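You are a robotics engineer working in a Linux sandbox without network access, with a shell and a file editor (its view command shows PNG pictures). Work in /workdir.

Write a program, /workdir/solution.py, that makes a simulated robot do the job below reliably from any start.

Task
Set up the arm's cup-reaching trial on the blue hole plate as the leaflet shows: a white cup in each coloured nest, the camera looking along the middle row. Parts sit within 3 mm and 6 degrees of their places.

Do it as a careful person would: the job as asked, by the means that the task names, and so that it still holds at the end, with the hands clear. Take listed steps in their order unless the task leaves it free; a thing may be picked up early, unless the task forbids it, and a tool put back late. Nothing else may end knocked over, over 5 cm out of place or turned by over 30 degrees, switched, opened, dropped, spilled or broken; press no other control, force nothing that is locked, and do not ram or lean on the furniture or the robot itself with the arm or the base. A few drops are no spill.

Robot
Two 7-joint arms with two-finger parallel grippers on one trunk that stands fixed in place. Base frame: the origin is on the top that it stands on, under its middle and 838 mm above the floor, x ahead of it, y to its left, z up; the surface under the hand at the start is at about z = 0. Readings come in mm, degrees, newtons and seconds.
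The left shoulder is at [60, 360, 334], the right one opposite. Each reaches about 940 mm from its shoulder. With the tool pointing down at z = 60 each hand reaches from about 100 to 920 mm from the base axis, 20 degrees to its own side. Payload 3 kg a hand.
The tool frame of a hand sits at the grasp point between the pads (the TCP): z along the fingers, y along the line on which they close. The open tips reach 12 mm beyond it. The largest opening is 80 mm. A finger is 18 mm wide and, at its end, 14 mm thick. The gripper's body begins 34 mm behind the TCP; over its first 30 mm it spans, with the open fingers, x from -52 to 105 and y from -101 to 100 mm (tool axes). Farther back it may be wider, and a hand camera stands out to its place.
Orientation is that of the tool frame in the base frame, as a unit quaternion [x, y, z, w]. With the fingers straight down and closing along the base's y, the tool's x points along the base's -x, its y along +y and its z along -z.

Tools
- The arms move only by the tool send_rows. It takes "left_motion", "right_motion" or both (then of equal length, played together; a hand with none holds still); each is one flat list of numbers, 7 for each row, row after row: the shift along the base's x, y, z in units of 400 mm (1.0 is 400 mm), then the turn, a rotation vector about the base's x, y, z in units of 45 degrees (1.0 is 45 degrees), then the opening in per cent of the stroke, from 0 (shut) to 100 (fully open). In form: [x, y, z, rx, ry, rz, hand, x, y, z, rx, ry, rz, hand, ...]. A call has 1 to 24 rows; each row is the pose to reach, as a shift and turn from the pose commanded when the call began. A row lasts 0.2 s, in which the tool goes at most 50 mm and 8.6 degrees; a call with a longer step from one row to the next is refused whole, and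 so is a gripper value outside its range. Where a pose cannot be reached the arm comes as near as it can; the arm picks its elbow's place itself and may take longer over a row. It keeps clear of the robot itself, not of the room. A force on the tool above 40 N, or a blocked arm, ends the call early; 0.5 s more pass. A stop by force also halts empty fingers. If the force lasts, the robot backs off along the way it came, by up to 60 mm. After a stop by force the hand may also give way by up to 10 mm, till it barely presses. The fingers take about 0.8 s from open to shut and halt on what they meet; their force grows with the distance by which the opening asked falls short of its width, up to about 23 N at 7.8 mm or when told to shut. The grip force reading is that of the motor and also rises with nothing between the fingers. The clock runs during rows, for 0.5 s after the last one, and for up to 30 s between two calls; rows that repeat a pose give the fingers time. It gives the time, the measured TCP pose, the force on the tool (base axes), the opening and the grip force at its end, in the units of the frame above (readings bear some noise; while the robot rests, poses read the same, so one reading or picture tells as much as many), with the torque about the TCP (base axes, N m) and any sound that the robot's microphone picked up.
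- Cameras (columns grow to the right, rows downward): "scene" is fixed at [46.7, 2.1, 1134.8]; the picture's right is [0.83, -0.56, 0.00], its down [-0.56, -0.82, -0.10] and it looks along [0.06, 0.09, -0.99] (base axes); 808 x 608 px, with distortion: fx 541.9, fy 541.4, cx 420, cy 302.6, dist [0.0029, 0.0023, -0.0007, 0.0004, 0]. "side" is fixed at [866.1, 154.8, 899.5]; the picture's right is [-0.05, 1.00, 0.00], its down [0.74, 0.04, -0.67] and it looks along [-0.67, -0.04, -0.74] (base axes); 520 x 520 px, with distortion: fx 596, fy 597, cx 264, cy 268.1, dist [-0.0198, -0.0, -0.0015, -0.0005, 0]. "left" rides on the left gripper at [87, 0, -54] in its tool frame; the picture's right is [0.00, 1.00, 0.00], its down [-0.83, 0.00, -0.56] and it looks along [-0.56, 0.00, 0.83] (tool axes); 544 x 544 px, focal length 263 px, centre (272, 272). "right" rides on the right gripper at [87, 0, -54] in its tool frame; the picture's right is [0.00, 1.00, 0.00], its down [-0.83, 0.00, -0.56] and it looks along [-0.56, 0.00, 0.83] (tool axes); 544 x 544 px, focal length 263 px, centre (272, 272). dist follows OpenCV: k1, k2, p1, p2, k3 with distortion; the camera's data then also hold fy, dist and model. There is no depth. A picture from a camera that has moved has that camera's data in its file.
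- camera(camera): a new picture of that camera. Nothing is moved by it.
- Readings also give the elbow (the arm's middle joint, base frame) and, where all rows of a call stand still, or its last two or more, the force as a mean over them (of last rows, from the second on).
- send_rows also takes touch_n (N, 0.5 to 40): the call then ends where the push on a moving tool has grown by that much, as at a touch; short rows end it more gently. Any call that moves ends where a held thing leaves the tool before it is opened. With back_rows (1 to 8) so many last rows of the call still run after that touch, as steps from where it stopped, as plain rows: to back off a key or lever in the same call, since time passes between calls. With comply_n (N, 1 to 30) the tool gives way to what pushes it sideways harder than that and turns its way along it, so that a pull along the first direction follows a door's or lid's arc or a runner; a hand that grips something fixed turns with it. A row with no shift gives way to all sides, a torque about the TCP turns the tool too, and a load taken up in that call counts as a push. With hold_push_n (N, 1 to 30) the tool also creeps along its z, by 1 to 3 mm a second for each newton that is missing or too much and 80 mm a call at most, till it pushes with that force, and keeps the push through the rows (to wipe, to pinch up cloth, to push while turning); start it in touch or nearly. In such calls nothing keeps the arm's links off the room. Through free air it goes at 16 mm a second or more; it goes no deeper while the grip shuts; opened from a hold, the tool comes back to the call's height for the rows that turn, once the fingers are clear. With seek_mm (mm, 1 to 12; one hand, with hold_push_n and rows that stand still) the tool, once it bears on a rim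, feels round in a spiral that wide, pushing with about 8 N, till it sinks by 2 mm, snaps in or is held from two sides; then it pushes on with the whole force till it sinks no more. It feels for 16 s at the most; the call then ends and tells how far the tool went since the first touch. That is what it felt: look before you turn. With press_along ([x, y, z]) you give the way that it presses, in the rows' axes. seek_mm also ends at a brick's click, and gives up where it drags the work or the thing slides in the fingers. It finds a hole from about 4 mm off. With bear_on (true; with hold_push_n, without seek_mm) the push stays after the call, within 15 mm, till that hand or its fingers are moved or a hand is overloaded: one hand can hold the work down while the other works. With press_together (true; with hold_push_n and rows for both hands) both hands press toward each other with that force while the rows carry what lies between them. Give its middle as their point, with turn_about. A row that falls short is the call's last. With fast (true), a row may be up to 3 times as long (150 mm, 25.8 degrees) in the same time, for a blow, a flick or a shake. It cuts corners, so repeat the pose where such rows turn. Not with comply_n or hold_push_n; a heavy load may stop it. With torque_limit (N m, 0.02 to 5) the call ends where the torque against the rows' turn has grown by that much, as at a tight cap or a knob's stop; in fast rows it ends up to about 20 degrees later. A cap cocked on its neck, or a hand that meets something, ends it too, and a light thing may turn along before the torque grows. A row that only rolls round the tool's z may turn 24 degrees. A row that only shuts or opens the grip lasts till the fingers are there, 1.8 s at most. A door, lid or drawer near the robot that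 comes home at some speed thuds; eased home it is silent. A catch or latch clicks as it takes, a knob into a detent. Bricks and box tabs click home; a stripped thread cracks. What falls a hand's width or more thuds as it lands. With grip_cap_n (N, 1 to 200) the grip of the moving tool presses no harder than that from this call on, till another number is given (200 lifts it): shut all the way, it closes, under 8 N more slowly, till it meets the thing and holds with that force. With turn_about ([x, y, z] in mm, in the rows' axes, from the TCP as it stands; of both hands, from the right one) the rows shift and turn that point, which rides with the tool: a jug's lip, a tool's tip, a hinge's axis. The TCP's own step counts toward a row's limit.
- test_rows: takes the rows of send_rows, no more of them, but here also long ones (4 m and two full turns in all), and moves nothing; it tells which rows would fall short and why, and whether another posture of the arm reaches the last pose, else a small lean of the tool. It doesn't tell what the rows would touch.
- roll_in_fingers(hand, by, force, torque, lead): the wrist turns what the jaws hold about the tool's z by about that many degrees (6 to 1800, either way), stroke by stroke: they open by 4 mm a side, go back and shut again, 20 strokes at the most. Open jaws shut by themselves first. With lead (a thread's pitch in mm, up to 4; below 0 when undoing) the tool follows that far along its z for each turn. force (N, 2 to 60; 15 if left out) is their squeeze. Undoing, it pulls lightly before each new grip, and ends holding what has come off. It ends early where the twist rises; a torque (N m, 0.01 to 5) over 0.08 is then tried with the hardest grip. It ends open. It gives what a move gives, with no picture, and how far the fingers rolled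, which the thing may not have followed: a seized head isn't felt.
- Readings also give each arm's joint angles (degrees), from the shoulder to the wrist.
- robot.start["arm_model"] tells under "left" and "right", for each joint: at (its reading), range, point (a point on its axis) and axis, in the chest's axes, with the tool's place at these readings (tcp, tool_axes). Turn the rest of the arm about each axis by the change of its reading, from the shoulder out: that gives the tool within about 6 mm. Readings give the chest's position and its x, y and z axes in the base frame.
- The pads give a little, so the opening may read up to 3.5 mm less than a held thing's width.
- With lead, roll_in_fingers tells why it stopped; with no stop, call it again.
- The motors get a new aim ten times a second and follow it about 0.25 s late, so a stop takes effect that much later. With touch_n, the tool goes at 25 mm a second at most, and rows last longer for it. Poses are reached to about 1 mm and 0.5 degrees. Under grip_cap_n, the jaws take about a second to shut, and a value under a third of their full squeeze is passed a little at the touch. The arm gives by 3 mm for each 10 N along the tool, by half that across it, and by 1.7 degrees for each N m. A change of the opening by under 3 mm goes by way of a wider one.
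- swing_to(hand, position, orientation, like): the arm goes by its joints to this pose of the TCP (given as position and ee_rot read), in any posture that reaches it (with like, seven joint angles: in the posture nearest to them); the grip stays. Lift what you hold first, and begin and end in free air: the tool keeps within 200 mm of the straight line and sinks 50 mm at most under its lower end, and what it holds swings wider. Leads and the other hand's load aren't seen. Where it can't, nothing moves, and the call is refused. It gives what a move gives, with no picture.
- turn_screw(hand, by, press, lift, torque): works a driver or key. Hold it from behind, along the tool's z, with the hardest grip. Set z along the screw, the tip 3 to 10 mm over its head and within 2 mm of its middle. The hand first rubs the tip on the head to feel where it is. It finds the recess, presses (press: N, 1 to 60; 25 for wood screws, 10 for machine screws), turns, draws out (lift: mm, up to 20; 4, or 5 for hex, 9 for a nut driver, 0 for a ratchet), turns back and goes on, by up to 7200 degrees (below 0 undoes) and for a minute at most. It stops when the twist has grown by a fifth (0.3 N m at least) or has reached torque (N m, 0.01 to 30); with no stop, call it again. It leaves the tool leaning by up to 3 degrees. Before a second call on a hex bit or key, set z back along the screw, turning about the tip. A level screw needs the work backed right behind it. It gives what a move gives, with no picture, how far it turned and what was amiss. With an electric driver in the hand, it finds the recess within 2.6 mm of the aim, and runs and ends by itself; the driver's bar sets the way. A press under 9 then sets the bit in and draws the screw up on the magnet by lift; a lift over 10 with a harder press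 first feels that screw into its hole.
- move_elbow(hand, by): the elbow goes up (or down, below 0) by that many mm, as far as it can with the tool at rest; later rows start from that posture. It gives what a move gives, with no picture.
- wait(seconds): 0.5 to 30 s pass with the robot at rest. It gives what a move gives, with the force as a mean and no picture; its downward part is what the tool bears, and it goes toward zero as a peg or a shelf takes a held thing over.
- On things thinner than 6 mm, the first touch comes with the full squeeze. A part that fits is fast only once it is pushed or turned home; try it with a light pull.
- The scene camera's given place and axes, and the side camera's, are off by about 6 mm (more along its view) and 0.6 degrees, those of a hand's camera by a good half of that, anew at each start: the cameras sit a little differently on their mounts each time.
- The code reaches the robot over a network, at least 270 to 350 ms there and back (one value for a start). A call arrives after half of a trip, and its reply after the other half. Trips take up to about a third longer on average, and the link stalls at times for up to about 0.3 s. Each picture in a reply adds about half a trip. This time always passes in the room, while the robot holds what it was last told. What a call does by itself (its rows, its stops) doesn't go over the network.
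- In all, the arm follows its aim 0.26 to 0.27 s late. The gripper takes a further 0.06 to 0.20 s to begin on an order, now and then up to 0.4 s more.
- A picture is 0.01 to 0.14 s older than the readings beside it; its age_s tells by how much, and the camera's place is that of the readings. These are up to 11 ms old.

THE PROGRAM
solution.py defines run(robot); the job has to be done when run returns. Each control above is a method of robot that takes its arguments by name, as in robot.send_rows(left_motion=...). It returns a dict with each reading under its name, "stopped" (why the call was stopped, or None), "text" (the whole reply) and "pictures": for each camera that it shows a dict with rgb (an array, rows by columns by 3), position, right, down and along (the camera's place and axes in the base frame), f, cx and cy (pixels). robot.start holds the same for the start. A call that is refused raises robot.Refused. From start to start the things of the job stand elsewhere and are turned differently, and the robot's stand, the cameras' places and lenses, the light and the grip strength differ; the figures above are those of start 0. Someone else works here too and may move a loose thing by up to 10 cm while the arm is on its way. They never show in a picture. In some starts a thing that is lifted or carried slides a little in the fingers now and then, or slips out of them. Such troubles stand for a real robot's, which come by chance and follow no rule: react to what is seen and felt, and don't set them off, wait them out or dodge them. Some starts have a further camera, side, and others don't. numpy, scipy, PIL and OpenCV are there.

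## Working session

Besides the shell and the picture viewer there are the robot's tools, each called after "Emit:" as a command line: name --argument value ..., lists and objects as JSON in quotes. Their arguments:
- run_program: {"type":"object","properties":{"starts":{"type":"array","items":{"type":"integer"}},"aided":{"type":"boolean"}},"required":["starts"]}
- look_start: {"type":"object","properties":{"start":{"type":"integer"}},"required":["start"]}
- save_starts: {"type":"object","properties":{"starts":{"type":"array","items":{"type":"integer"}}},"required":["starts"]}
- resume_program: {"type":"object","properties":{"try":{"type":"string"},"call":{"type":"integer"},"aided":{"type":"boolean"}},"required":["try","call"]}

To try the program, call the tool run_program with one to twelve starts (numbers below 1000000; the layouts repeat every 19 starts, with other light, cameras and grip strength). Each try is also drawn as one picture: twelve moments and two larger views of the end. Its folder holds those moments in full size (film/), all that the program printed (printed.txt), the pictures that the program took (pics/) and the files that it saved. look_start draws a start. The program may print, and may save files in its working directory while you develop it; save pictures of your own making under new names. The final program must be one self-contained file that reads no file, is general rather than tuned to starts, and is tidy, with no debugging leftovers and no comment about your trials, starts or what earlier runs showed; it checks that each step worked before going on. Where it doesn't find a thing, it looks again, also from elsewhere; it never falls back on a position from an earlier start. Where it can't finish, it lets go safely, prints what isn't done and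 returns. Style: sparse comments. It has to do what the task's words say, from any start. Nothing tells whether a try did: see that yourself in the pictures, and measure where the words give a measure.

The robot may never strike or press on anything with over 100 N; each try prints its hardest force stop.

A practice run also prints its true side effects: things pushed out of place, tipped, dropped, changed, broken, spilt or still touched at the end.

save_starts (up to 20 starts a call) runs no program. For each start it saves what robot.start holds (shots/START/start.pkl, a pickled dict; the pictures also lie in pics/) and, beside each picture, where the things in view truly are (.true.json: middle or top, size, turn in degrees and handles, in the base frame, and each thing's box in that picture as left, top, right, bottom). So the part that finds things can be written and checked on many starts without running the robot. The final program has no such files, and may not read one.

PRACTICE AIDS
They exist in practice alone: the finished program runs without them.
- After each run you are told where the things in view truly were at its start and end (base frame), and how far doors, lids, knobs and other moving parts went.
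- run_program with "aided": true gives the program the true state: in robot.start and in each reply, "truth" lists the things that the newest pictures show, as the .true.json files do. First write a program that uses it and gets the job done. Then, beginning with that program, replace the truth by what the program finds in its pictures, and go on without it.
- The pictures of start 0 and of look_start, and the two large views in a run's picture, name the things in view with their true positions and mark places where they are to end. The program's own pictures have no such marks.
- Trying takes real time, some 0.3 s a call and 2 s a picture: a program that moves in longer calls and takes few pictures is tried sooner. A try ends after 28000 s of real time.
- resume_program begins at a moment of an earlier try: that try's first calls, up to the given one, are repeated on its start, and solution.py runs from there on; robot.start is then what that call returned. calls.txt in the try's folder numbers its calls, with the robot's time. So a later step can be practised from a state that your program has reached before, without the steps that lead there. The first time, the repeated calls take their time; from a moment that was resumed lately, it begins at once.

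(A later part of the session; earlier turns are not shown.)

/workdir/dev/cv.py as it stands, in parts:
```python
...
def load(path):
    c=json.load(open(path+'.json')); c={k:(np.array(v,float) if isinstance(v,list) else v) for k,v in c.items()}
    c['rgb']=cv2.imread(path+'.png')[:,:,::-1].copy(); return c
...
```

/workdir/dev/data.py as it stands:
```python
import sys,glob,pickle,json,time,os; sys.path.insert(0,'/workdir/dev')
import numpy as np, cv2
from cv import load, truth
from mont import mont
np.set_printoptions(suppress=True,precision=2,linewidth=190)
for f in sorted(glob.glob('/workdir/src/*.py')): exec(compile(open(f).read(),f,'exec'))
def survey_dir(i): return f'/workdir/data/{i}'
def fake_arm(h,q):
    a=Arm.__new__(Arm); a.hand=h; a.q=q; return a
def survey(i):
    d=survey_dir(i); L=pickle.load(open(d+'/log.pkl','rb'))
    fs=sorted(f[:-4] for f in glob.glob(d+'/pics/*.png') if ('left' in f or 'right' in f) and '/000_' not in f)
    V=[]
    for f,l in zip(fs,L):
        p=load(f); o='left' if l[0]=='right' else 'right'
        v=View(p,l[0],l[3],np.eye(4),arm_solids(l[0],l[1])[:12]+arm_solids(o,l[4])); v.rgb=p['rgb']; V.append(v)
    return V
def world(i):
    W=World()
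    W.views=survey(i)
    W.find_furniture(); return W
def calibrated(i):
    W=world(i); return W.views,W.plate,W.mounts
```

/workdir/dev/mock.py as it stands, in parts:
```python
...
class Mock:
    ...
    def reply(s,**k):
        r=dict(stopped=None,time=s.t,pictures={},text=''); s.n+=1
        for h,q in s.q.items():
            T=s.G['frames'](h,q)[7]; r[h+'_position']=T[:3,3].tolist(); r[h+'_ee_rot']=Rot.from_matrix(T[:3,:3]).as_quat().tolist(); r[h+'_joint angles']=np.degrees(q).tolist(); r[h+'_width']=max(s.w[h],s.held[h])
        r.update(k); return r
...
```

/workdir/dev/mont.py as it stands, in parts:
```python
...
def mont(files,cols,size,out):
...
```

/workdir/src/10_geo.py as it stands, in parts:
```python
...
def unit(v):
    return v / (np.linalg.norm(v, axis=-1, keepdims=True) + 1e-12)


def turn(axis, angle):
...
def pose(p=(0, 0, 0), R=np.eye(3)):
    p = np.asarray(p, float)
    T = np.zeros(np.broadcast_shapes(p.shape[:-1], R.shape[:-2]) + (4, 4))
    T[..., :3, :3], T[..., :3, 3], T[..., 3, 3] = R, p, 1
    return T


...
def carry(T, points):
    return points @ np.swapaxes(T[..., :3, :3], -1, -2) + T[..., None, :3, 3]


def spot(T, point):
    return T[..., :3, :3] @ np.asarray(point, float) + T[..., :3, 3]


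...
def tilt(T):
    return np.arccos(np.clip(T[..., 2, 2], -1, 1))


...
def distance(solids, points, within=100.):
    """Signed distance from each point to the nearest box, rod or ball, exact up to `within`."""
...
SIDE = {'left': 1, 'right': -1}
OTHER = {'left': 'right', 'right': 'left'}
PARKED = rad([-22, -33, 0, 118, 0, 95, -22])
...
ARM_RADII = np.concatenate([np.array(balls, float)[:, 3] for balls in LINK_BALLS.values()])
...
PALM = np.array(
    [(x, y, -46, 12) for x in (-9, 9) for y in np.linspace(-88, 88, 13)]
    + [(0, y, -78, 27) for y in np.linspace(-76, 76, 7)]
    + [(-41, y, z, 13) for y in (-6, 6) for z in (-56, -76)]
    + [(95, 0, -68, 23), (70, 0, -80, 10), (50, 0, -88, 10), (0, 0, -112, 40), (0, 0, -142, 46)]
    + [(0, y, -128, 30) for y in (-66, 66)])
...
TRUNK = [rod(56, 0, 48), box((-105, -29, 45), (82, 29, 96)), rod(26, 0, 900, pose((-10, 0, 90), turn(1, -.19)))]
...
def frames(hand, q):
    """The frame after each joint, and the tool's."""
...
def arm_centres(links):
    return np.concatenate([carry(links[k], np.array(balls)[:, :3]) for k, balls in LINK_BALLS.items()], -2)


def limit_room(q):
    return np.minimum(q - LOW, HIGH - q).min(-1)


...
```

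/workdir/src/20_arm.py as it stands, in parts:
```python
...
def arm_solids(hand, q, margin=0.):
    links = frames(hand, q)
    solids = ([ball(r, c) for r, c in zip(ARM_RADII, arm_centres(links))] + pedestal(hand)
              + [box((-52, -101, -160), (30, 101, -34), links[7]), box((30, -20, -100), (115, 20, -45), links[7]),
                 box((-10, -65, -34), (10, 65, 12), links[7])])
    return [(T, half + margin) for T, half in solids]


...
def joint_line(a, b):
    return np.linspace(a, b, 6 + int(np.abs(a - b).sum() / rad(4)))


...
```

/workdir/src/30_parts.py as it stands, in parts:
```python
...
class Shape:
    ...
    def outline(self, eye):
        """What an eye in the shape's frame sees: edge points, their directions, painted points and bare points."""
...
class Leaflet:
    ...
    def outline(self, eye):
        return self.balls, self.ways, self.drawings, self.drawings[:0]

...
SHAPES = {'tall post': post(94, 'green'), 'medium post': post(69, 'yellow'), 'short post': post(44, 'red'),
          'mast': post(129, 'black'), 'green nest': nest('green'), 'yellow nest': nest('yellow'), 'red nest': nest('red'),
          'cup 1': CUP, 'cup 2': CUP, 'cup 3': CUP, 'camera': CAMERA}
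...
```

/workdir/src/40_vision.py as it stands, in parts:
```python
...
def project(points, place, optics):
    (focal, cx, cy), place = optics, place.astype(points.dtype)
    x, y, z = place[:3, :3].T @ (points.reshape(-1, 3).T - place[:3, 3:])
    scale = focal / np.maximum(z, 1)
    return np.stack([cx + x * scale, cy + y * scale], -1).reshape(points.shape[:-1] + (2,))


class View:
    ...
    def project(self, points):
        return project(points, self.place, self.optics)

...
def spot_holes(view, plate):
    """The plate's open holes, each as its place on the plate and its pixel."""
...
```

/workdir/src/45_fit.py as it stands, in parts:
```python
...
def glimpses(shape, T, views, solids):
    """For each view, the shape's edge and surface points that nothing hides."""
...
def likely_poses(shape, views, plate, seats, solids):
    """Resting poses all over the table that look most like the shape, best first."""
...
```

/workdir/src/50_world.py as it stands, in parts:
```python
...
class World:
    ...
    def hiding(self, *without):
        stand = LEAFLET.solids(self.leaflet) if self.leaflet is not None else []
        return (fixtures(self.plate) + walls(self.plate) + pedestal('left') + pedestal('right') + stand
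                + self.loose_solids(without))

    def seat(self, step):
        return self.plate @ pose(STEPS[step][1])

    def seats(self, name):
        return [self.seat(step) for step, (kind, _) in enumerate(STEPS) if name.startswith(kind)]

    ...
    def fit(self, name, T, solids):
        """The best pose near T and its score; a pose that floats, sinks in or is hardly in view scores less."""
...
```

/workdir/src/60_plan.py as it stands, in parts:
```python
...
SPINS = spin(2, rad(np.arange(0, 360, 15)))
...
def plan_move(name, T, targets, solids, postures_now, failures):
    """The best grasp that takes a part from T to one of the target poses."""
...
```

```bash
cd /workdir; cat dev/cv.py | head -30; cat dev/mont.py; cat dev/t4.py | head -40; ls runs/013_start1/pics | sed -n '1,12p'; ls runs/013_start1/pics | wc -l; head -c 600 runs/013_start1/calls.txt
```

```text
import numpy as np, cv2, json, pickle
def load(path):
    c=json.load(open(path+'.json')); c={k:(np.array(v,float) if isinstance(v,list) else v) for k,v in c.items()}
    c['rgb']=cv2.imread(path+'.png')[:,:,::-1].copy(); return c
def proj(c,P):
    P=np.asarray(P,float)-c['position']; z=P@c['along']; x=P@c['right']/z; y=P@c['down']/z
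    if 'dist' in c:
        k1,k2,p1,p2,k3=c['dist']; r=x*x+y*y; s=1+r*(k1+r*(k2+r*k3))
        x,y=x*s+2*p1*x*y+p2*(r+2*x*x), y*s+p1*(r+2*y*y)+2*p2*x*y
    return np.stack([c['cx']+c['f']*x,c['cy']+c.get('fy',c['f'])*y],-1)
def ray(c,uv):
    uv=np.asarray(uv,float); x=(uv[...,0]-c['cx'])/c['f']; y=(uv[...,1]-c['cy'])/c.get('fy',c['f'])
    return x[...,None]*c['right']+y[...,None]*c['down']+c['along']
def onz(c,uv,z):
    d=ray(c,uv); return c['position']+d*((z-c['position'][2])/d[...,2])[...,None]
def warp(c,P):
    uv=proj(c,P).astype(np.float32); return cv2.remap(c['rgb'],uv[...,0],uv[...,1],cv2.INTER_CUBIC)
def truth(i): return json.load(open(f'/workdir/shots/{i}/pics/000_scene.true.json'))['things']
def start(i): return pickle.load(open(f'/workdir/shots/{i}/start.pkl','rb'))
import cv2,numpy as np,sys
def mont(files,cols,size,out):
    ims=[]
    for f in files:
        im=cv2.imread(f) if isinstance(f,str) else f
        s=min(size[0]/im.shape[1],size[1]/im.shape[0])
        im=cv2.resize(im,None,fx=s,fy=s,interpolation=cv2.INTER_AREA if s<1 else cv2.INTER_CUBIC)
        c=np.zeros((size[1],size[0],3),np.uint8); c[:im.shape[0],:im.shape[1]]=im[:size[1],:size[0]]
        if isinstance(f,str): cv2.putText(c,f[-32:],(3,14),0,.5,(0,255,255),1)
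        ims.append(c)
    while len(ims)%cols: ims.append(np.zeros_like(ims[0]))
    cv2.imwrite(out,np.vstack([np.hstack(ims[i:i+cols]) for i in range(0,len(ims),cols)]))
if __name__=='__main__':
    mont(sys.argv[5:],int(sys.argv[2]),(int(sys.argv[3]),int(sys.argv[4])),sys.argv[1])
from data import *
NAMES={'tall post':'tall post','medium post':'medium post','short post':'short post','camera mast':'mast','green cup nest':'green nest','yellow cup nest':'yellow nest','red cup nest':'red nest','white trial camera':'camera','white trial cup':'cup 1'}
def draw(v,shape,T,size=260,gamma=.8):
    uv=v.project(spot(T,shape.middle)[None])[0]; d=np.linalg.norm(v.place[:3,3]-spot(T,shape.middle)); r=max(shape.length/2+12,42)*263/d*1.25; s=size/2/r
    A=np.array([[s,0,size/2-s*uv[0]],[0,s,size/2-s*uv[1]]]); im=cv2.warpAffine(v.rgb[:,:,::-1].copy(),A,(size,size),flags=cv2.INTER_CUBIC); im=np.uint8(255*(im/255.)**gamma)
    p,w,q,_=shape.outline(spot(np.linalg.inv(T),v.place[:3,3]))
    for x in v.project(carry(T,p))@A[:,:2].T+A[:,2]: cv2.circle(im,tuple(np.int32(x*8)),8,(255,0,255),-1,cv2.LINE_AA,3)
    return im
def tpose(t):
    sh=SHAPES[NAMES[t['name']]]; return sh,pose(t['centre'],turn(2,rad(t['yaw'])))@pose(-sh.middle)
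if __name__=='__main__':
    V,P,M=calibrated(0); C=[]
    for f in sorted(glob.glob('/workdir/runs/00[34]_start0/pics/*.png')+glob.glob('/workdir/runs/006_start0/pics/038_left.png')):
        if '/000_' in f: continue
        p=load(f[:-4]); h='left' if 'left' in f else 'right'; v=View(p,h,80,[]); v.rgb=p['rgb']; v.place=v.given@M[h]; C.append(v)
    ims=[]
    for t in truth(0):
        if t['name'] not in NAMES: continue
        sh,T=tpose(t); solids=[box((-80,-135,0),(80,135,18),P),box((-125,-241,0),(125,-209,18),P)]
        if t['tilt']:
            T=max([refine(sh,pose(t['centre'],turn(2,a)@turn(1,rad(t['tilt'])))@pose(-sh.middle),V,solids,loose(pose(R=turn(2,a)@turn(1,rad(t['tilt']))),3,6)) for a in np.arange(0,6.2,.52)],key=lambda r:r[1])[0]
        t0=time.time(); T,s=refine(sh,T,V+C,solids,loose(T,3,4)); 
        print(t['name'],t['centre'],spot(T,sh.middle),np.degrees(tilt(T)).round(1),round(s,2),round(time.time()-t0,2))
        g=sorted(glimpses(sh,T,C,solids),key=lambda g:np.linalg.norm(g[0].place[:3,3]-T[:3,3]))
        g=[x for x in g if x[0].sample(x[0].open,carry(T,x[2])).mean()>.9]
        if 'cup' in t['name'] and 'white' in t['name'] and t['centre'][0]>440: continue
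        ims+=[draw(x[0],sh,T,380) for x in g[:2]]
    mont(ims,5,(380,380),'/workdir/dev/m1.png')
000_left.json
000_left.png
000_right.json
000_right.png
000_scene.json
000_scene.png
000_side.json
000_side.png
006_right.json
006_right.png
008_right.json
008_right.png
202
1 1.1 s send_rows
2 2.5 s send_rows
3 4.5 s swing_to
4 9.5 s swing_to
5 9.8 s camera
6 12.7 s swing_to
7 13.0 s camera
8 15.8 s swing_to
9 16.2 s camera
10 19.8 s swing_to
11 20.1 s camera
12 23.4 s swing_to
13 27.2 s swing_to
14 27.5 s camera
15 29.8 s swing_to
16 30.2 s camera
17 32.4 s swing_to
18 32.8 s camera
19 35.6 s swing_to
20 35.9 s camera
21 39.2 s swing_to
22 39.5 s camera
23 72.0 s swing_to
24 73.5 s send_rows
25 73.8 s camera
26 78.0 s send_rows
27 79.0 s send_rows
28 80.0 s send_rows
29 81.0 s send_rows
30 82.3 s send_rows
31 84.5 s send_rows
32 86.2 s swing_to
33 87.7 s swing_t
```

```bash
cd /workdir; cat > dev/devlog.py <<'EOF'

import builtins, pickle, time
np.set_printoptions(suppress=True, precision=2, linewidth=200)
_LOG, _FILE, _SWINGS = [], open('log.txt', 'w'), []
def print(*a):
    builtins.print(*a, file=_FILE, flush=True)
    if str(a[0]).startswith(('Giving', 'Not done', 'The trial', 'cpu')): builtins.print(*a)
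def DEV_LOG(job, arm, view, reply):
    w = job.world
    _LOG.append(dict(hand=arm.hand, q=arm.q, tool=arm.tool, width=arm.width, other_q=job.arms[OTHER[arm.hand]].q, mount=w.mounts[arm.hand], plate=w.plate,
                     leaflet=w.leaflet, parts=dict(w.parts), held=w.held, grip=job.grip, t=arm.t, truth=reply.get('truth')))
    print('   picture', len(_LOG) - 1, None if w.plate is None else w.plate[:3, 3].round(2), w.mounts[arm.hand][:3, 3].round(1))
def DEV_SAVE(job):
    pickle.dump(_LOG, open('log.pkl', 'wb')); print('cpu', round(time.process_time()))
EOF
cat >> dev/data.py <<'EOF'
class Run:
    def __init__(self,name):
        self.d=glob.glob(f'/workdir/runs/{name}')[0]; self.L=pickle.load(open(self.d+'/log.pkl','rb'))
        self.fs=sorted(f[:-4] for f in glob.glob(self.d+'/pics/*.png') if ('left' in f[-10:] or 'right' in f[-10:]) and '/000_' not in f)
    def view(self,k,mount=None):
        l=self.L[k]; p=load(self.fs[k]); h=l['hand']
        v=View(p,h,l['width'],l['mount'] if mount is None else mount,arm_solids(h,l['q'])[:12]+arm_solids(OTHER[h],l['other_q'])); v.rgb=p['rgb']; return v
    def world(self,k,views=()):
        l=self.L[k]; W=World(); W.plate,W.leaflet,W.parts,W.held=l['plate'],l['leaflet'],dict(l['parts']),l['held']
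        for m in self.L[:k+1]: W.mounts[m['hand']]=m['mount']
        W.views=[self.view(j,W.mounts[self.L[j]['hand']]) for j in views]
        return W
def draw(v,shape,T,size=260,gamma=.8,marks=True):
    uv=v.project(spot(T,shape.middle)[None])[0]; d=np.linalg.norm(v.place[:3,3]-spot(T,shape.middle)); r=max(shape.length/2+12,42)*263/d*1.25; s=size/2/r
    A=np.array([[s,0,size/2-s*uv[0]],[0,s,size/2-s*uv[1]]]); im=cv2.warpAffine(v.rgb[:,:,::-1].copy(),A,(size,size),flags=cv2.INTER_CUBIC); im=np.uint8(255*(im/255.)**gamma)
    p,w,q,_=shape.outline(spot(np.linalg.inv(T),v.place[:3,3]))
    for x in (v.project(carry(T,p))@A[:,:2].T+A[:,2]) if marks else []: cv2.circle(im,tuple(np.int32(x*8)),8,(255,0,255),-1,cv2.LINE_AA,3)
    return im
EOF
cat > dev/u1.py <<'EOF'
from data import *
R=Run('013_start1'); W=R.world(49,range(41,50)); n='green nest'; sh=SHAPES[n]; W.parts.pop(n,None)
solids=W.hiding()
for k,T in enumerate(itertools.islice(likely_poses(sh,W.views,W.plate,W.seats(n),solids),8)):
    F,s=W.fit(n,T,solids); print(k,spot(T,sh.middle),np.degrees(tilt(T)),'->',spot(F,sh.middle),np.degrees(tilt(F)).round(),round(s,2))
T=pose((99,-106,14.5),turn(1,np.pi))@pose(-sh.middle); F,s=W.fit(n,T,solids); print(spot(F,sh.middle),np.degrees(tilt(F)),s)
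V=[g[0] for g in glimpses(sh,T,W.views+[R.view(50)],solids)]
mont([draw(v,sh,T,300,.6,m) for m in (0,1) for v in V],len(V),(300,300),'/workdir/dev/m1.png')
EOF
export OMP_NUM_THREADS=1 OPENBLAS_NUM_THREADS=1; python3 dev/u1.py
```

```text
0 [ 103.23 -106.48   15.58] 34.00000000000001 -> [  96.22 -108.27    2.65] 28.0 0.31
1 [ 103.23 -101.34   15.58] 34.00000000000001 -> [  98.53 -106.58    3.87] 10.0 0.32
2 [ 102.37 -106.49   15.58] 34.00000000000001 -> [  99.27 -106.07    3.18] 0.0 0.38
3 [ 102.37 -101.35   15.58] 34.00000000000001 -> [  98.91 -106.21    2.86] 0.0 0.38
4 [102.54 -97.54  27.08] 90.0 -> [  97.95 -108.5     5.6 ] 30.0 0.29
5 [ 112.76 -119.41   15.58] 34.00000000000001 -> [  99.76 -108.39    6.15] 26.0 0.29
6 [114.36 -94.47  15.58] 34.00000000000001 -> [  98.8  -108.55    5.24] 27.0 0.29
7 [ 90.28 -90.99  15.58] 34.00000000000001 -> [  95.4  -105.55    3.07] 30.0 0.3
[  98.66 -106.07   16.9 ] 177.7328720699216 0.6251548926201228
```

View /workdir/dev/m1.png

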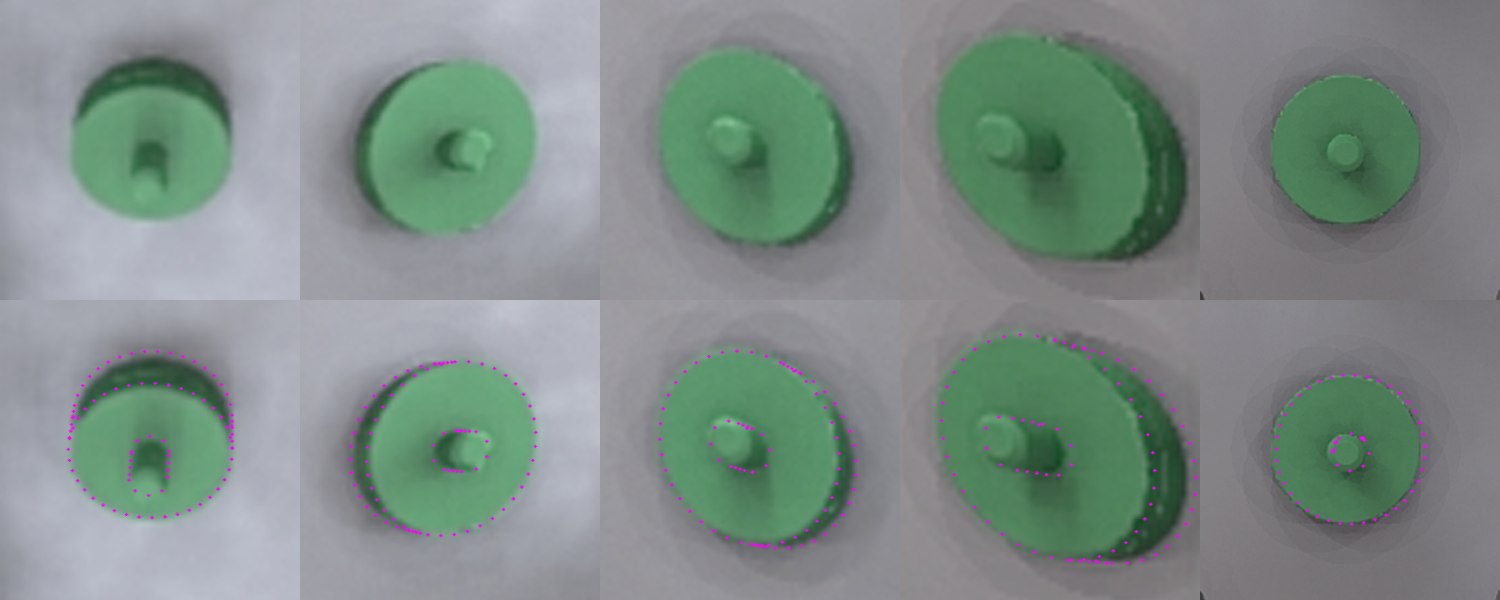

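```bash
cd /workdir; cat > dev/u2.py <<'EOF'
from data import *
for name in ('013_start1','013_start2'):
    R=Run(name); n=min(len(R.L),50); P=R.L[n-1]['plate']; W=R.world(n-1); S=[]
    for k in range(n):
        v=R.view(k,W.mounts[R.L[k]['hand']]); h=spot_holes(v,P)
        if len(h)>2: S.append((k,v.hand,v.given,v.optics,h))
    def fit(zfree,ffree):
        def unpack(x):
            M={hand: pose(m[:3], Rot.from_rotvec(m[3:]/600).as_matrix()) for hand,m in zip(SIDE,x[4:16].reshape(2,6))}
            return pose((*(P[:2,3]+x[:2]),x[2]*zfree),turn(2,x[3]/200)@P[:3,:3]),M
        def mis(x,split=False):
            T,M=unpack(x); o=[(project(carry(T,h[:,:3]),g@M[hand],(op[0]+ffree*x[16+(hand=='left')],op[1],op[2]))-h[:,3:]).ravel() for k,hand,g,op,h in S]
            return o if split else np.concatenate(o+[.01*x[:4],.02*x[4:]])
        r=least_squares(mis,np.zeros(18),loss='soft_l1',f_scale=.3); T,M=unpack(r.x)
        print(name,zfree,ffree,T[:3,3],'L',r.x[4:10],'R',r.x[10:16],r.x[16:],'rms',np.concatenate(mis(r.x,True)).std().round(3))
        return mis(r.x,True)
    fit(1,1); fit(1,0); fit(0,1); o=fit(0,0)
    print([(s[0],s[1][0],len(s[4]),round(s[2][2,3]),round(float(e.std()),2)) for s,e in zip(S,o)])
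EOF
export OMP_NUM_THREADS=1 OPENBLAS_NUM_THREADS=1; python3 dev/u2.py
```

```text
013_start1 1 1 [309.65  10.3    0.61] L [-1.39  0.65  1.09 -3.06 -1.19  1.98] R [-1.42 -1.94 -4.9   0.7   0.91  4.48] [1.31 0.47] rms 0.159
013_start1 1 0 [309.65  10.38   1.16] L [-1.51  1.11  1.06 -2.55 -1.08  2.  ] R [-1.48 -1.36 -4.21  1.49  1.09  4.64] [0. 0.] rms 0.174
013_start1 0 1 [309.64  10.26   0.  ] L [-1.34  0.25  1.45 -3.37 -1.25  1.95] R [-1.4  -2.36 -4.57  0.36  0.84  4.33] [1.56 0.62] rms 0.164
013_start1 0 0 [309.63  10.32  -0.  ] L [-1.44  0.44  1.99 -2.93 -1.18  2.01] R [-1.43 -2.08 -3.13  1.05  0.98  4.35] [0. 0.] rms 0.191
[(0, 'r', 15, 379, 0.08), (1, 'r', 12, 379, 0.05), (2, 'r', 14, 379, 0.06), (3, 'r', 14, 379, 0.24), (4, 'l', 15, 379, 0.08), (5, 'l', 5, 379, 0.05), (6, 'l', 4, 379, 0.04), (7, 'l', 15, 379, 0.07), (8, 'l', 13, 379, 0.09), (13, 'l', 15, 379, 0.08), (14, 'l', 5, 378, 0.03), (15, 'l', 4, 379, 0.07), (16, 'l', 15, 379, 0.09), (17, 'l', 13, 379, 0.1), (18, 'r', 15, 378, 0.13), (19, 'r', 12, 379, 0.09), (20, 'r', 14, 379, 0.06), (21, 'r', 14, 379, 0.12), (23, 'r', 7, 193, 0.33), (24, 'r', 8, 199, 0.08), (26, 'l', 8, 146, 0.37), (27, 'l', 6, 150, 0.23), (29, 'l', 8, 174, 0.18), (30, 'l', 7, 178, 0.16), (32, 'l', 8, 228, 0.06), (33, 'l', 7, 235, 0.15), (35, 'r', 4, 185, 0.09), (36, 'r', 8, 191, 0.1), (38, 'r', 9, 209, 0.12), (39, 'r', 7, 212, 0.12), (41, 'r', 10, 379, 0.12), (42, 'r', 6, 378, 0.06), (43, 'r', 8, 379, 0.08), (44, 'r', 11, 379, 0.14), (45, 'l', 9, 379, 0.05), (46, 'l', 3, 379, 0.05), (48, 'l', 5, 379, 0.14), (49, 'l', 8, 379, 0.13)]
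013_start2 1 1 [309.92  10.3    0.11] L [ 0.29 -0.43 -3.64  0.64  1.12 -0.88] R [-1.59 -1.6   1.91 -3.3   2.48 -1.  ] [ 0.26 -0.08] rms 0.228
013_start2 1 0 [309.92  10.3    0.09] L [ 0.3  -0.46 -3.69  0.59  1.11 -0.87] R [-1.61 -1.59  2.14 -3.22  2.53 -0.97] [0. 0.] rms 0.228
013_start2 0 1 [309.91  10.3   -0.  ] L [ 0.32 -0.53 -3.6   0.55  1.07 -0.87] R [-1.57 -1.67  2.   -3.33  2.47 -1.03] [ 0.25 -0.03] rms 0.228
013_start2 0 0 [309.91  10.3   -0.  ] L [ 0.32 -0.53 -3.63  0.54  1.07 -0.87] R [-1.6  -1.65  2.2  -3.24  2.53 -0.99] [0. 0.] rms 0.228
[(0, 'r', 15, 379, 0.06), (1, 'r', 15, 379, 0.1), (2, 'r', 14, 378, 0.08), (3, 'r', 15, 379, 0.09), (4, 'l', 15, 379, 0.1), (5, 'l', 4, 379, 0.09), (6, 'l', 3, 378, 0.08), (7, 'l', 15, 379, 0.12), (8, 'l', 13, 378, 0.08), (9, 'l', 5, 198, 0.52), (10, 'l', 7, 192, 0.17), (11, 'l', 6, 198, 0.28), (12, 'l', 4, 169, 0.12), (13, 'l', 9, 162, 0.25), (14, 'l', 9, 166, 0.12), (16, 'l', 3, 166, 0.34), (17, 'l', 4, 178, 0.38), (19, 'l', 8, 225, 0.21), (20, 'l', 7, 232, 0.16), (22, 'r', 4, 169, 0.08), (23, 'r', 3, 176, 0.16), (24, 'r', 6, 172, 0.2), (25, 'r', 7, 184, 0.13), (26, 'r', 8, 193, 0.24), (28, 'r', 6, 233, 0.1), (29, 'r', 6, 237, 0.07), (31, 'r', 6, 290, 0.19), (32, 'r', 7, 302, 0.11), (33, 'r', 3, 256, 0.25), (35, 'r', 5, 170, 0.2), (36, 'r', 5, 175, 0.08), (38, 'r', 7, 229, 0.11), (39, 'r', 8, 241, 0.19), (41, 'r', 6, 255, 0.16), (42, 'r', 6, 267, 0.05), (43, 'r', 6, 379, 0.08), (44, 'r', 5, 379, 0.09), (45, 'r', 8, 379, 0.04), (46, 'r', 7, 378, 0.13), (47, 'l', 7, 379, 0.12)]
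```

```bash
cd /workdir; sed -n '76,92p' runs/013_start2/printed.txt | cut -c1-150; cat > dev/u3.py <<'EOF'
from data import *
def report(hand,a,b,oq):
    line=joint_line(a,b); links=frames(hand,line); c=arm_centres(links); palm=carry(links[7],PALM[:,:3]); way=links[7][:,:3,3]
    o=arm_solids(OTHER[hand],oq)
    f=lambda x:(round(float(x.min())),round(float(x[-1].min())))
    d=way-way[0]; u=unit(way[-1]-way[0]); off=np.linalg.norm(d-np.outer(d@u,u),axis=1).max()
    print('   q',np.degrees(b).round(),'trunk arm',f(distance(TRUNK,c,300)-ARM_RADII),'trunk palm',f(distance(TRUNK,palm,300)-PALM[:,3]),'other arm',f(distance(o,c,300)-ARM_RADII),'other palm',f(distance(o,palm,300)-PALM[:,3]),'off',round(off),'sink',round(min(way[0,2],way[-1,2])-way[:,2].min()), 'lim',np.degrees(limit_room(b)).round())
for name,k,n,step,cnt in (('013_start2',14,'short post',2,4),('013_start1',24,'medium post',1,7)):
    R=Run(name); l=R.L[k]; W=R.world(k); qs={l['hand']:l['q'],OTHER[l['hand']]:l['other_q']}; fails=[]
    nxt=R.L[k+1]; print('accepted',np.degrees(nxt['q']).round()); report('left',qs['left'],nxt['q'],PARKED)
    for _ in range(cnt):
        p=plan_move(n,W.parts[n],W.seat(step)@SPINS,W.solids(n),qs,fails); print(p.hand,round(p.cost,1)); fails.append((p.hand,W.parts[n]@p.hold))
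        report(p.hand,qs[p.hand],p.entry,PARKED)
EOF
export OMP_NUM_THREADS=1 OPENBLAS_NUM_THREADS=1; python3 dev/u3.py
```

```text
   lowered [0.9 0.6 0.6]
  127s left call ['grip_cap_n'] at [364.4   9.6  48.4] off [-0.1  0.   0. ] 0.2 w 40.2 F [0.1, 0.1, 0.1] 
  129s left call [] at [363.7   9.4 113.8] off [-0.   0.4 -4.6] 0.3 w 40.2 F [-0.2, 0.2, -0.8] 
   picture 14 [309.74  10.09  -0.01] [ 0.2 -1.  -3.8]
   track yellow nest 0.54 [ 1.2  0.1 -0. ] 
   track tall post 0.63 [ 0.1 -0.   0. ] 
   track medium post 0.57 [0.1 0.1 0. ] <--
MOVE short post left 1.2 to [255. -45.   4.] 24 hold [ 0.  0. 34.] 0.0 open 40
the left arm refused a move: it found no way there; nothing moved
  134s left call [] at [363.2   9.6 199.5] off [-0.5  0.2 -4.3] 0.0 w 40.2 F [-0.4, -0.8, 0.3] 
MOVE short post left 1.7 to [255. -45.   4.] 24 hold [ 0.  0. 34.] 0.0 open 40
the left arm refused a move: it found no way there; nothing moved
  136s left call [] at [363.2   9.7 210.4] off [ 0.   0.1 -4.1] 0.2 w 40.2 F [0.4, 0.0, -0.3] 
MOVE short post left 2.1 to [255. -45.   4.] 24 hold [ 0.  0. 34.] 0.0 open 40
the left arm refused a move: it found no way there; nothing moved
MOVE short post left 2.6 to [255. -45.   4.] 24 hold [ 0.  0. 34.] 10.0 open 40
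  145s left call [] at [  84.6 -123.5  103.6] off [-0.4  0.1  0.2] 0.3 w 40.2 F [-0.6, -0.4, -0.2] 
accepted [ 98.  13.  -9. 143.  30.  19. 106.]
   q [ 98.  13.  -9. 143.  30.  19. 106.] trunk arm (48, 48) trunk palm (36, 36) other arm (93, 93) other palm (95, 95) off 27 sink 0 lim 13.0
left 1.2
   q [ 79.  15.   8. 139.  -5.  26.  62.] trunk arm (68, 68) trunk palm (38, 38) other arm (56, 56) other palm (57, 62) off 27 sink 0 lim 35.0
left 1.7
   q [ 79.  15.   8. 139.  -5.  26. -29.] trunk arm (68, 68) trunk palm (46, 46) other arm (56, 56) other palm (79, 79) off 27 sink 0 lim 35.0
left 2.1
   q [  80.   15.    8.  139.   -5.   26. -119.] trunk arm (68, 68) trunk palm (48, 54) other arm (56, 56) other palm (53, 62) off 27 sink 0 lim 35.0
left 2.4
   q [104.  14. -15. 143.  33.  20. 104.] trunk arm (45, 45) trunk palm (36, 36) other arm (92, 92) other palm (95, 95) off 27 sink 0 lim 15.0
accepted [ 56.  36.  15. 104.   1.  37. -67.]
   q [ 56.  36.  15. 104.   1.  37. -67.] trunk arm (171, 171) trunk palm (214, 214) other arm (108, 108) other palm (109, 109) off 241 sink 0 lim 63.0
left 1.6
   q [ 67.  37.   6.  99.  -5.  45. -29.] trunk arm (136, 136) trunk palm (236, 236) other arm (67, 67) other palm (57, 57) off 245 sink 0 lim 62.0
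left 1.7
   q [67. 37.  7. 99. -6. 45. 61.] trunk arm (136, 136) trunk palm (234, 234) other arm (67, 67) other palm (67, 67) off 245 sink 0 lim 58.0
left 1.7
   q [  67.   37.    6.   99.   -5.   45. -104.] trunk arm (135, 135) trunk palm (232, 232) other arm (67, 67) other palm (85, 85) off 245 sink 0 lim 62.0
right 2.0
   q [ 19.  -4.   1. 162.   3.  52.   2.] trunk arm (222, 222) trunk palm (214, 249) other arm (238, 238) other palm (254, 254) off 15 sink 0 lim 12.0
left 2.1
   q [  67.   37.    6.   99.   -5.   45. -179.] trunk arm (135, 135) trunk palm (254, 254) other arm (67, 67) other palm (53, 53) off 245 sink 0 lim 30.0
left 2.5
   q [ 85.  38. -14.  99.  12.  45.  95.] trunk arm (84, 84) trunk palm (217, 217) other arm (63, 63) other palm (39, 39) off 240 sink 0 lim 24.0
left 2.6
   q [67. 37.  6. 99. -6. 45. 16.] trunk arm (136, 136) trunk palm (208, 208) other arm (67, 67) other palm (53, 53) off 245 sink 0 lim 62.0
```

```bash
cd /workdir; cat dev/mock.py; cat dev/t7.py | head -30; ls dev/*.pkl | head -30
```

```text
"""kinematic stand-in for the robot"""
import numpy as np, pickle
from scipy.spatial.transform import Rotation as Rot
class Mock:
    class Refused(Exception): pass
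    def __init__(s, G, i, verbose=False):
        s.G=G; s.start=pickle.load(open(f'/workdir/shots/{i}/start.pkl','rb')); s.t=0; s.v=verbose; s.n=0
        s.q={h:np.radians(s.start[h+'_joint angles']) for h in ('left','right')}; s.w={h:80. for h in s.q}; s.held={h:0 for h in s.q}
    def reply(s,**k):
        r=dict(stopped=None,time=s.t,pictures={},text=''); s.n+=1
        for h,q in s.q.items():
            T=s.G['frames'](h,q)[7]; r[h+'_position']=T[:3,3].tolist(); r[h+'_ee_rot']=Rot.from_matrix(T[:3,:3]).as_quat().tolist(); r[h+'_joint angles']=np.degrees(q).tolist(); r[h+'_width']=max(s.w[h],s.held[h])
        r.update(k); return r
    def swing_to(s,hand,position,orientation,like):
        q=np.radians(like); s.t+=1.2+np.abs(q-s.q[hand]).max()/np.radians(40); s.q[hand]=q
        if s.v: print('  swing',hand,np.round(position),np.round(like))
        return s.reply()
    def send_rows(s,left_motion=None,right_motion=None,**k):
        h='left' if left_motion else 'right'; rows=np.array(left_motion or right_motion).reshape(-1,7); assert len(rows)<=24
        d=np.diff(np.vstack([np.zeros(7),rows]),axis=0)
        assert np.linalg.norm(d[:,:3],axis=1).max()*400<=50 and np.linalg.norm(d[:,3:6],axis=1).max()*45<=8.6
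        T=s.G['frames'](h,s.q[h])[7]; path=s.G['pose'](T[:3,3]+rows[:,:3]*400,Rot.from_rotvec(rows[:,3:6]*np.pi/4).as_matrix()@T[:3,:3])
        Q=s.G['follow'](h,s.q[h][None],np.concatenate([path,path[-1:]]))[0]
        if s.G['limit_room'](Q).min()<0: print('   MOCK: rows out of reach',h,np.degrees(Q[-1]).round())
        else: s.q[h]=Q[-1]
        s.w[h]=rows[-1,6]*.8
        s.t+=.9+max(.2*len(rows),np.linalg.norm(rows[-1,:3])*400/25 if 'touch_n' in k else 0)
        return s.reply()
    def camera(s,camera): s.t+=.5; return dict(pictures={})
from t4 import *
import io,contextlib
for i in map(int,sys.argv[1:]):
    t0=time.time(); W=world(i); o=io.StringIO()
    with contextlib.redirect_stdout(o): W.search(DOUBTFUL)
    sc={l[6:].split(' [')[0].rsplit(' ',1)[0]:float(l.split(' [')[0].split()[-1]) for l in o.getvalue().splitlines()}
    out=f'{i:2d} {time.time()-t0:3.0f}s'
    for n,sh in SHAPES.items():
        if n not in W.parts: out+=f' | {n} MISSING'; continue
        T=W.parts[n]; c=spot(T,sh.middle+((0,-3.3,0) if n=='camera' else 0)); t=min((t for t in truth(i) if SHAPES.get(NAMES.get(t['name'])) is sh),key=lambda t:np.linalg.norm(c-t['centre']))
        e=np.linalg.norm(c-t['centre']); dt=np.degrees(tilt(T))-t['tilt']
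        out+=f' |{n[0]+n[-1]} {sc[n]:.2f} {e:.1f}'+(f'/{dt:.0f}d' if abs(dt)>1.5 else '')
        if n=='camera': out+=f" t{t['tilt']} y{(np.degrees(np.arctan2(T[1,0],T[0,0]))-t['yaw']+180)%360-180:.1f}"
    print(out,flush=True)
    pickle.dump((W.plate,W.leaflet,W.parts),open(f'/workdir/dev/w{i}.pkl','wb'))
dev/cov.pkl
dev/w0.pkl
dev/w1.pkl
dev/w10.pkl
dev/w11.pkl
dev/w12.pkl
dev/w13.pkl
dev/w14.pkl
dev/w15.pkl
dev/w16.pkl
dev/w17.pkl
dev/w18.pkl
dev/w2.pkl
dev/w3.pkl
dev/w4.pkl
dev/w5.pkl
dev/w6.pkl
dev/w7.pkl
dev/w8.pkl
dev/w9.pkl
```

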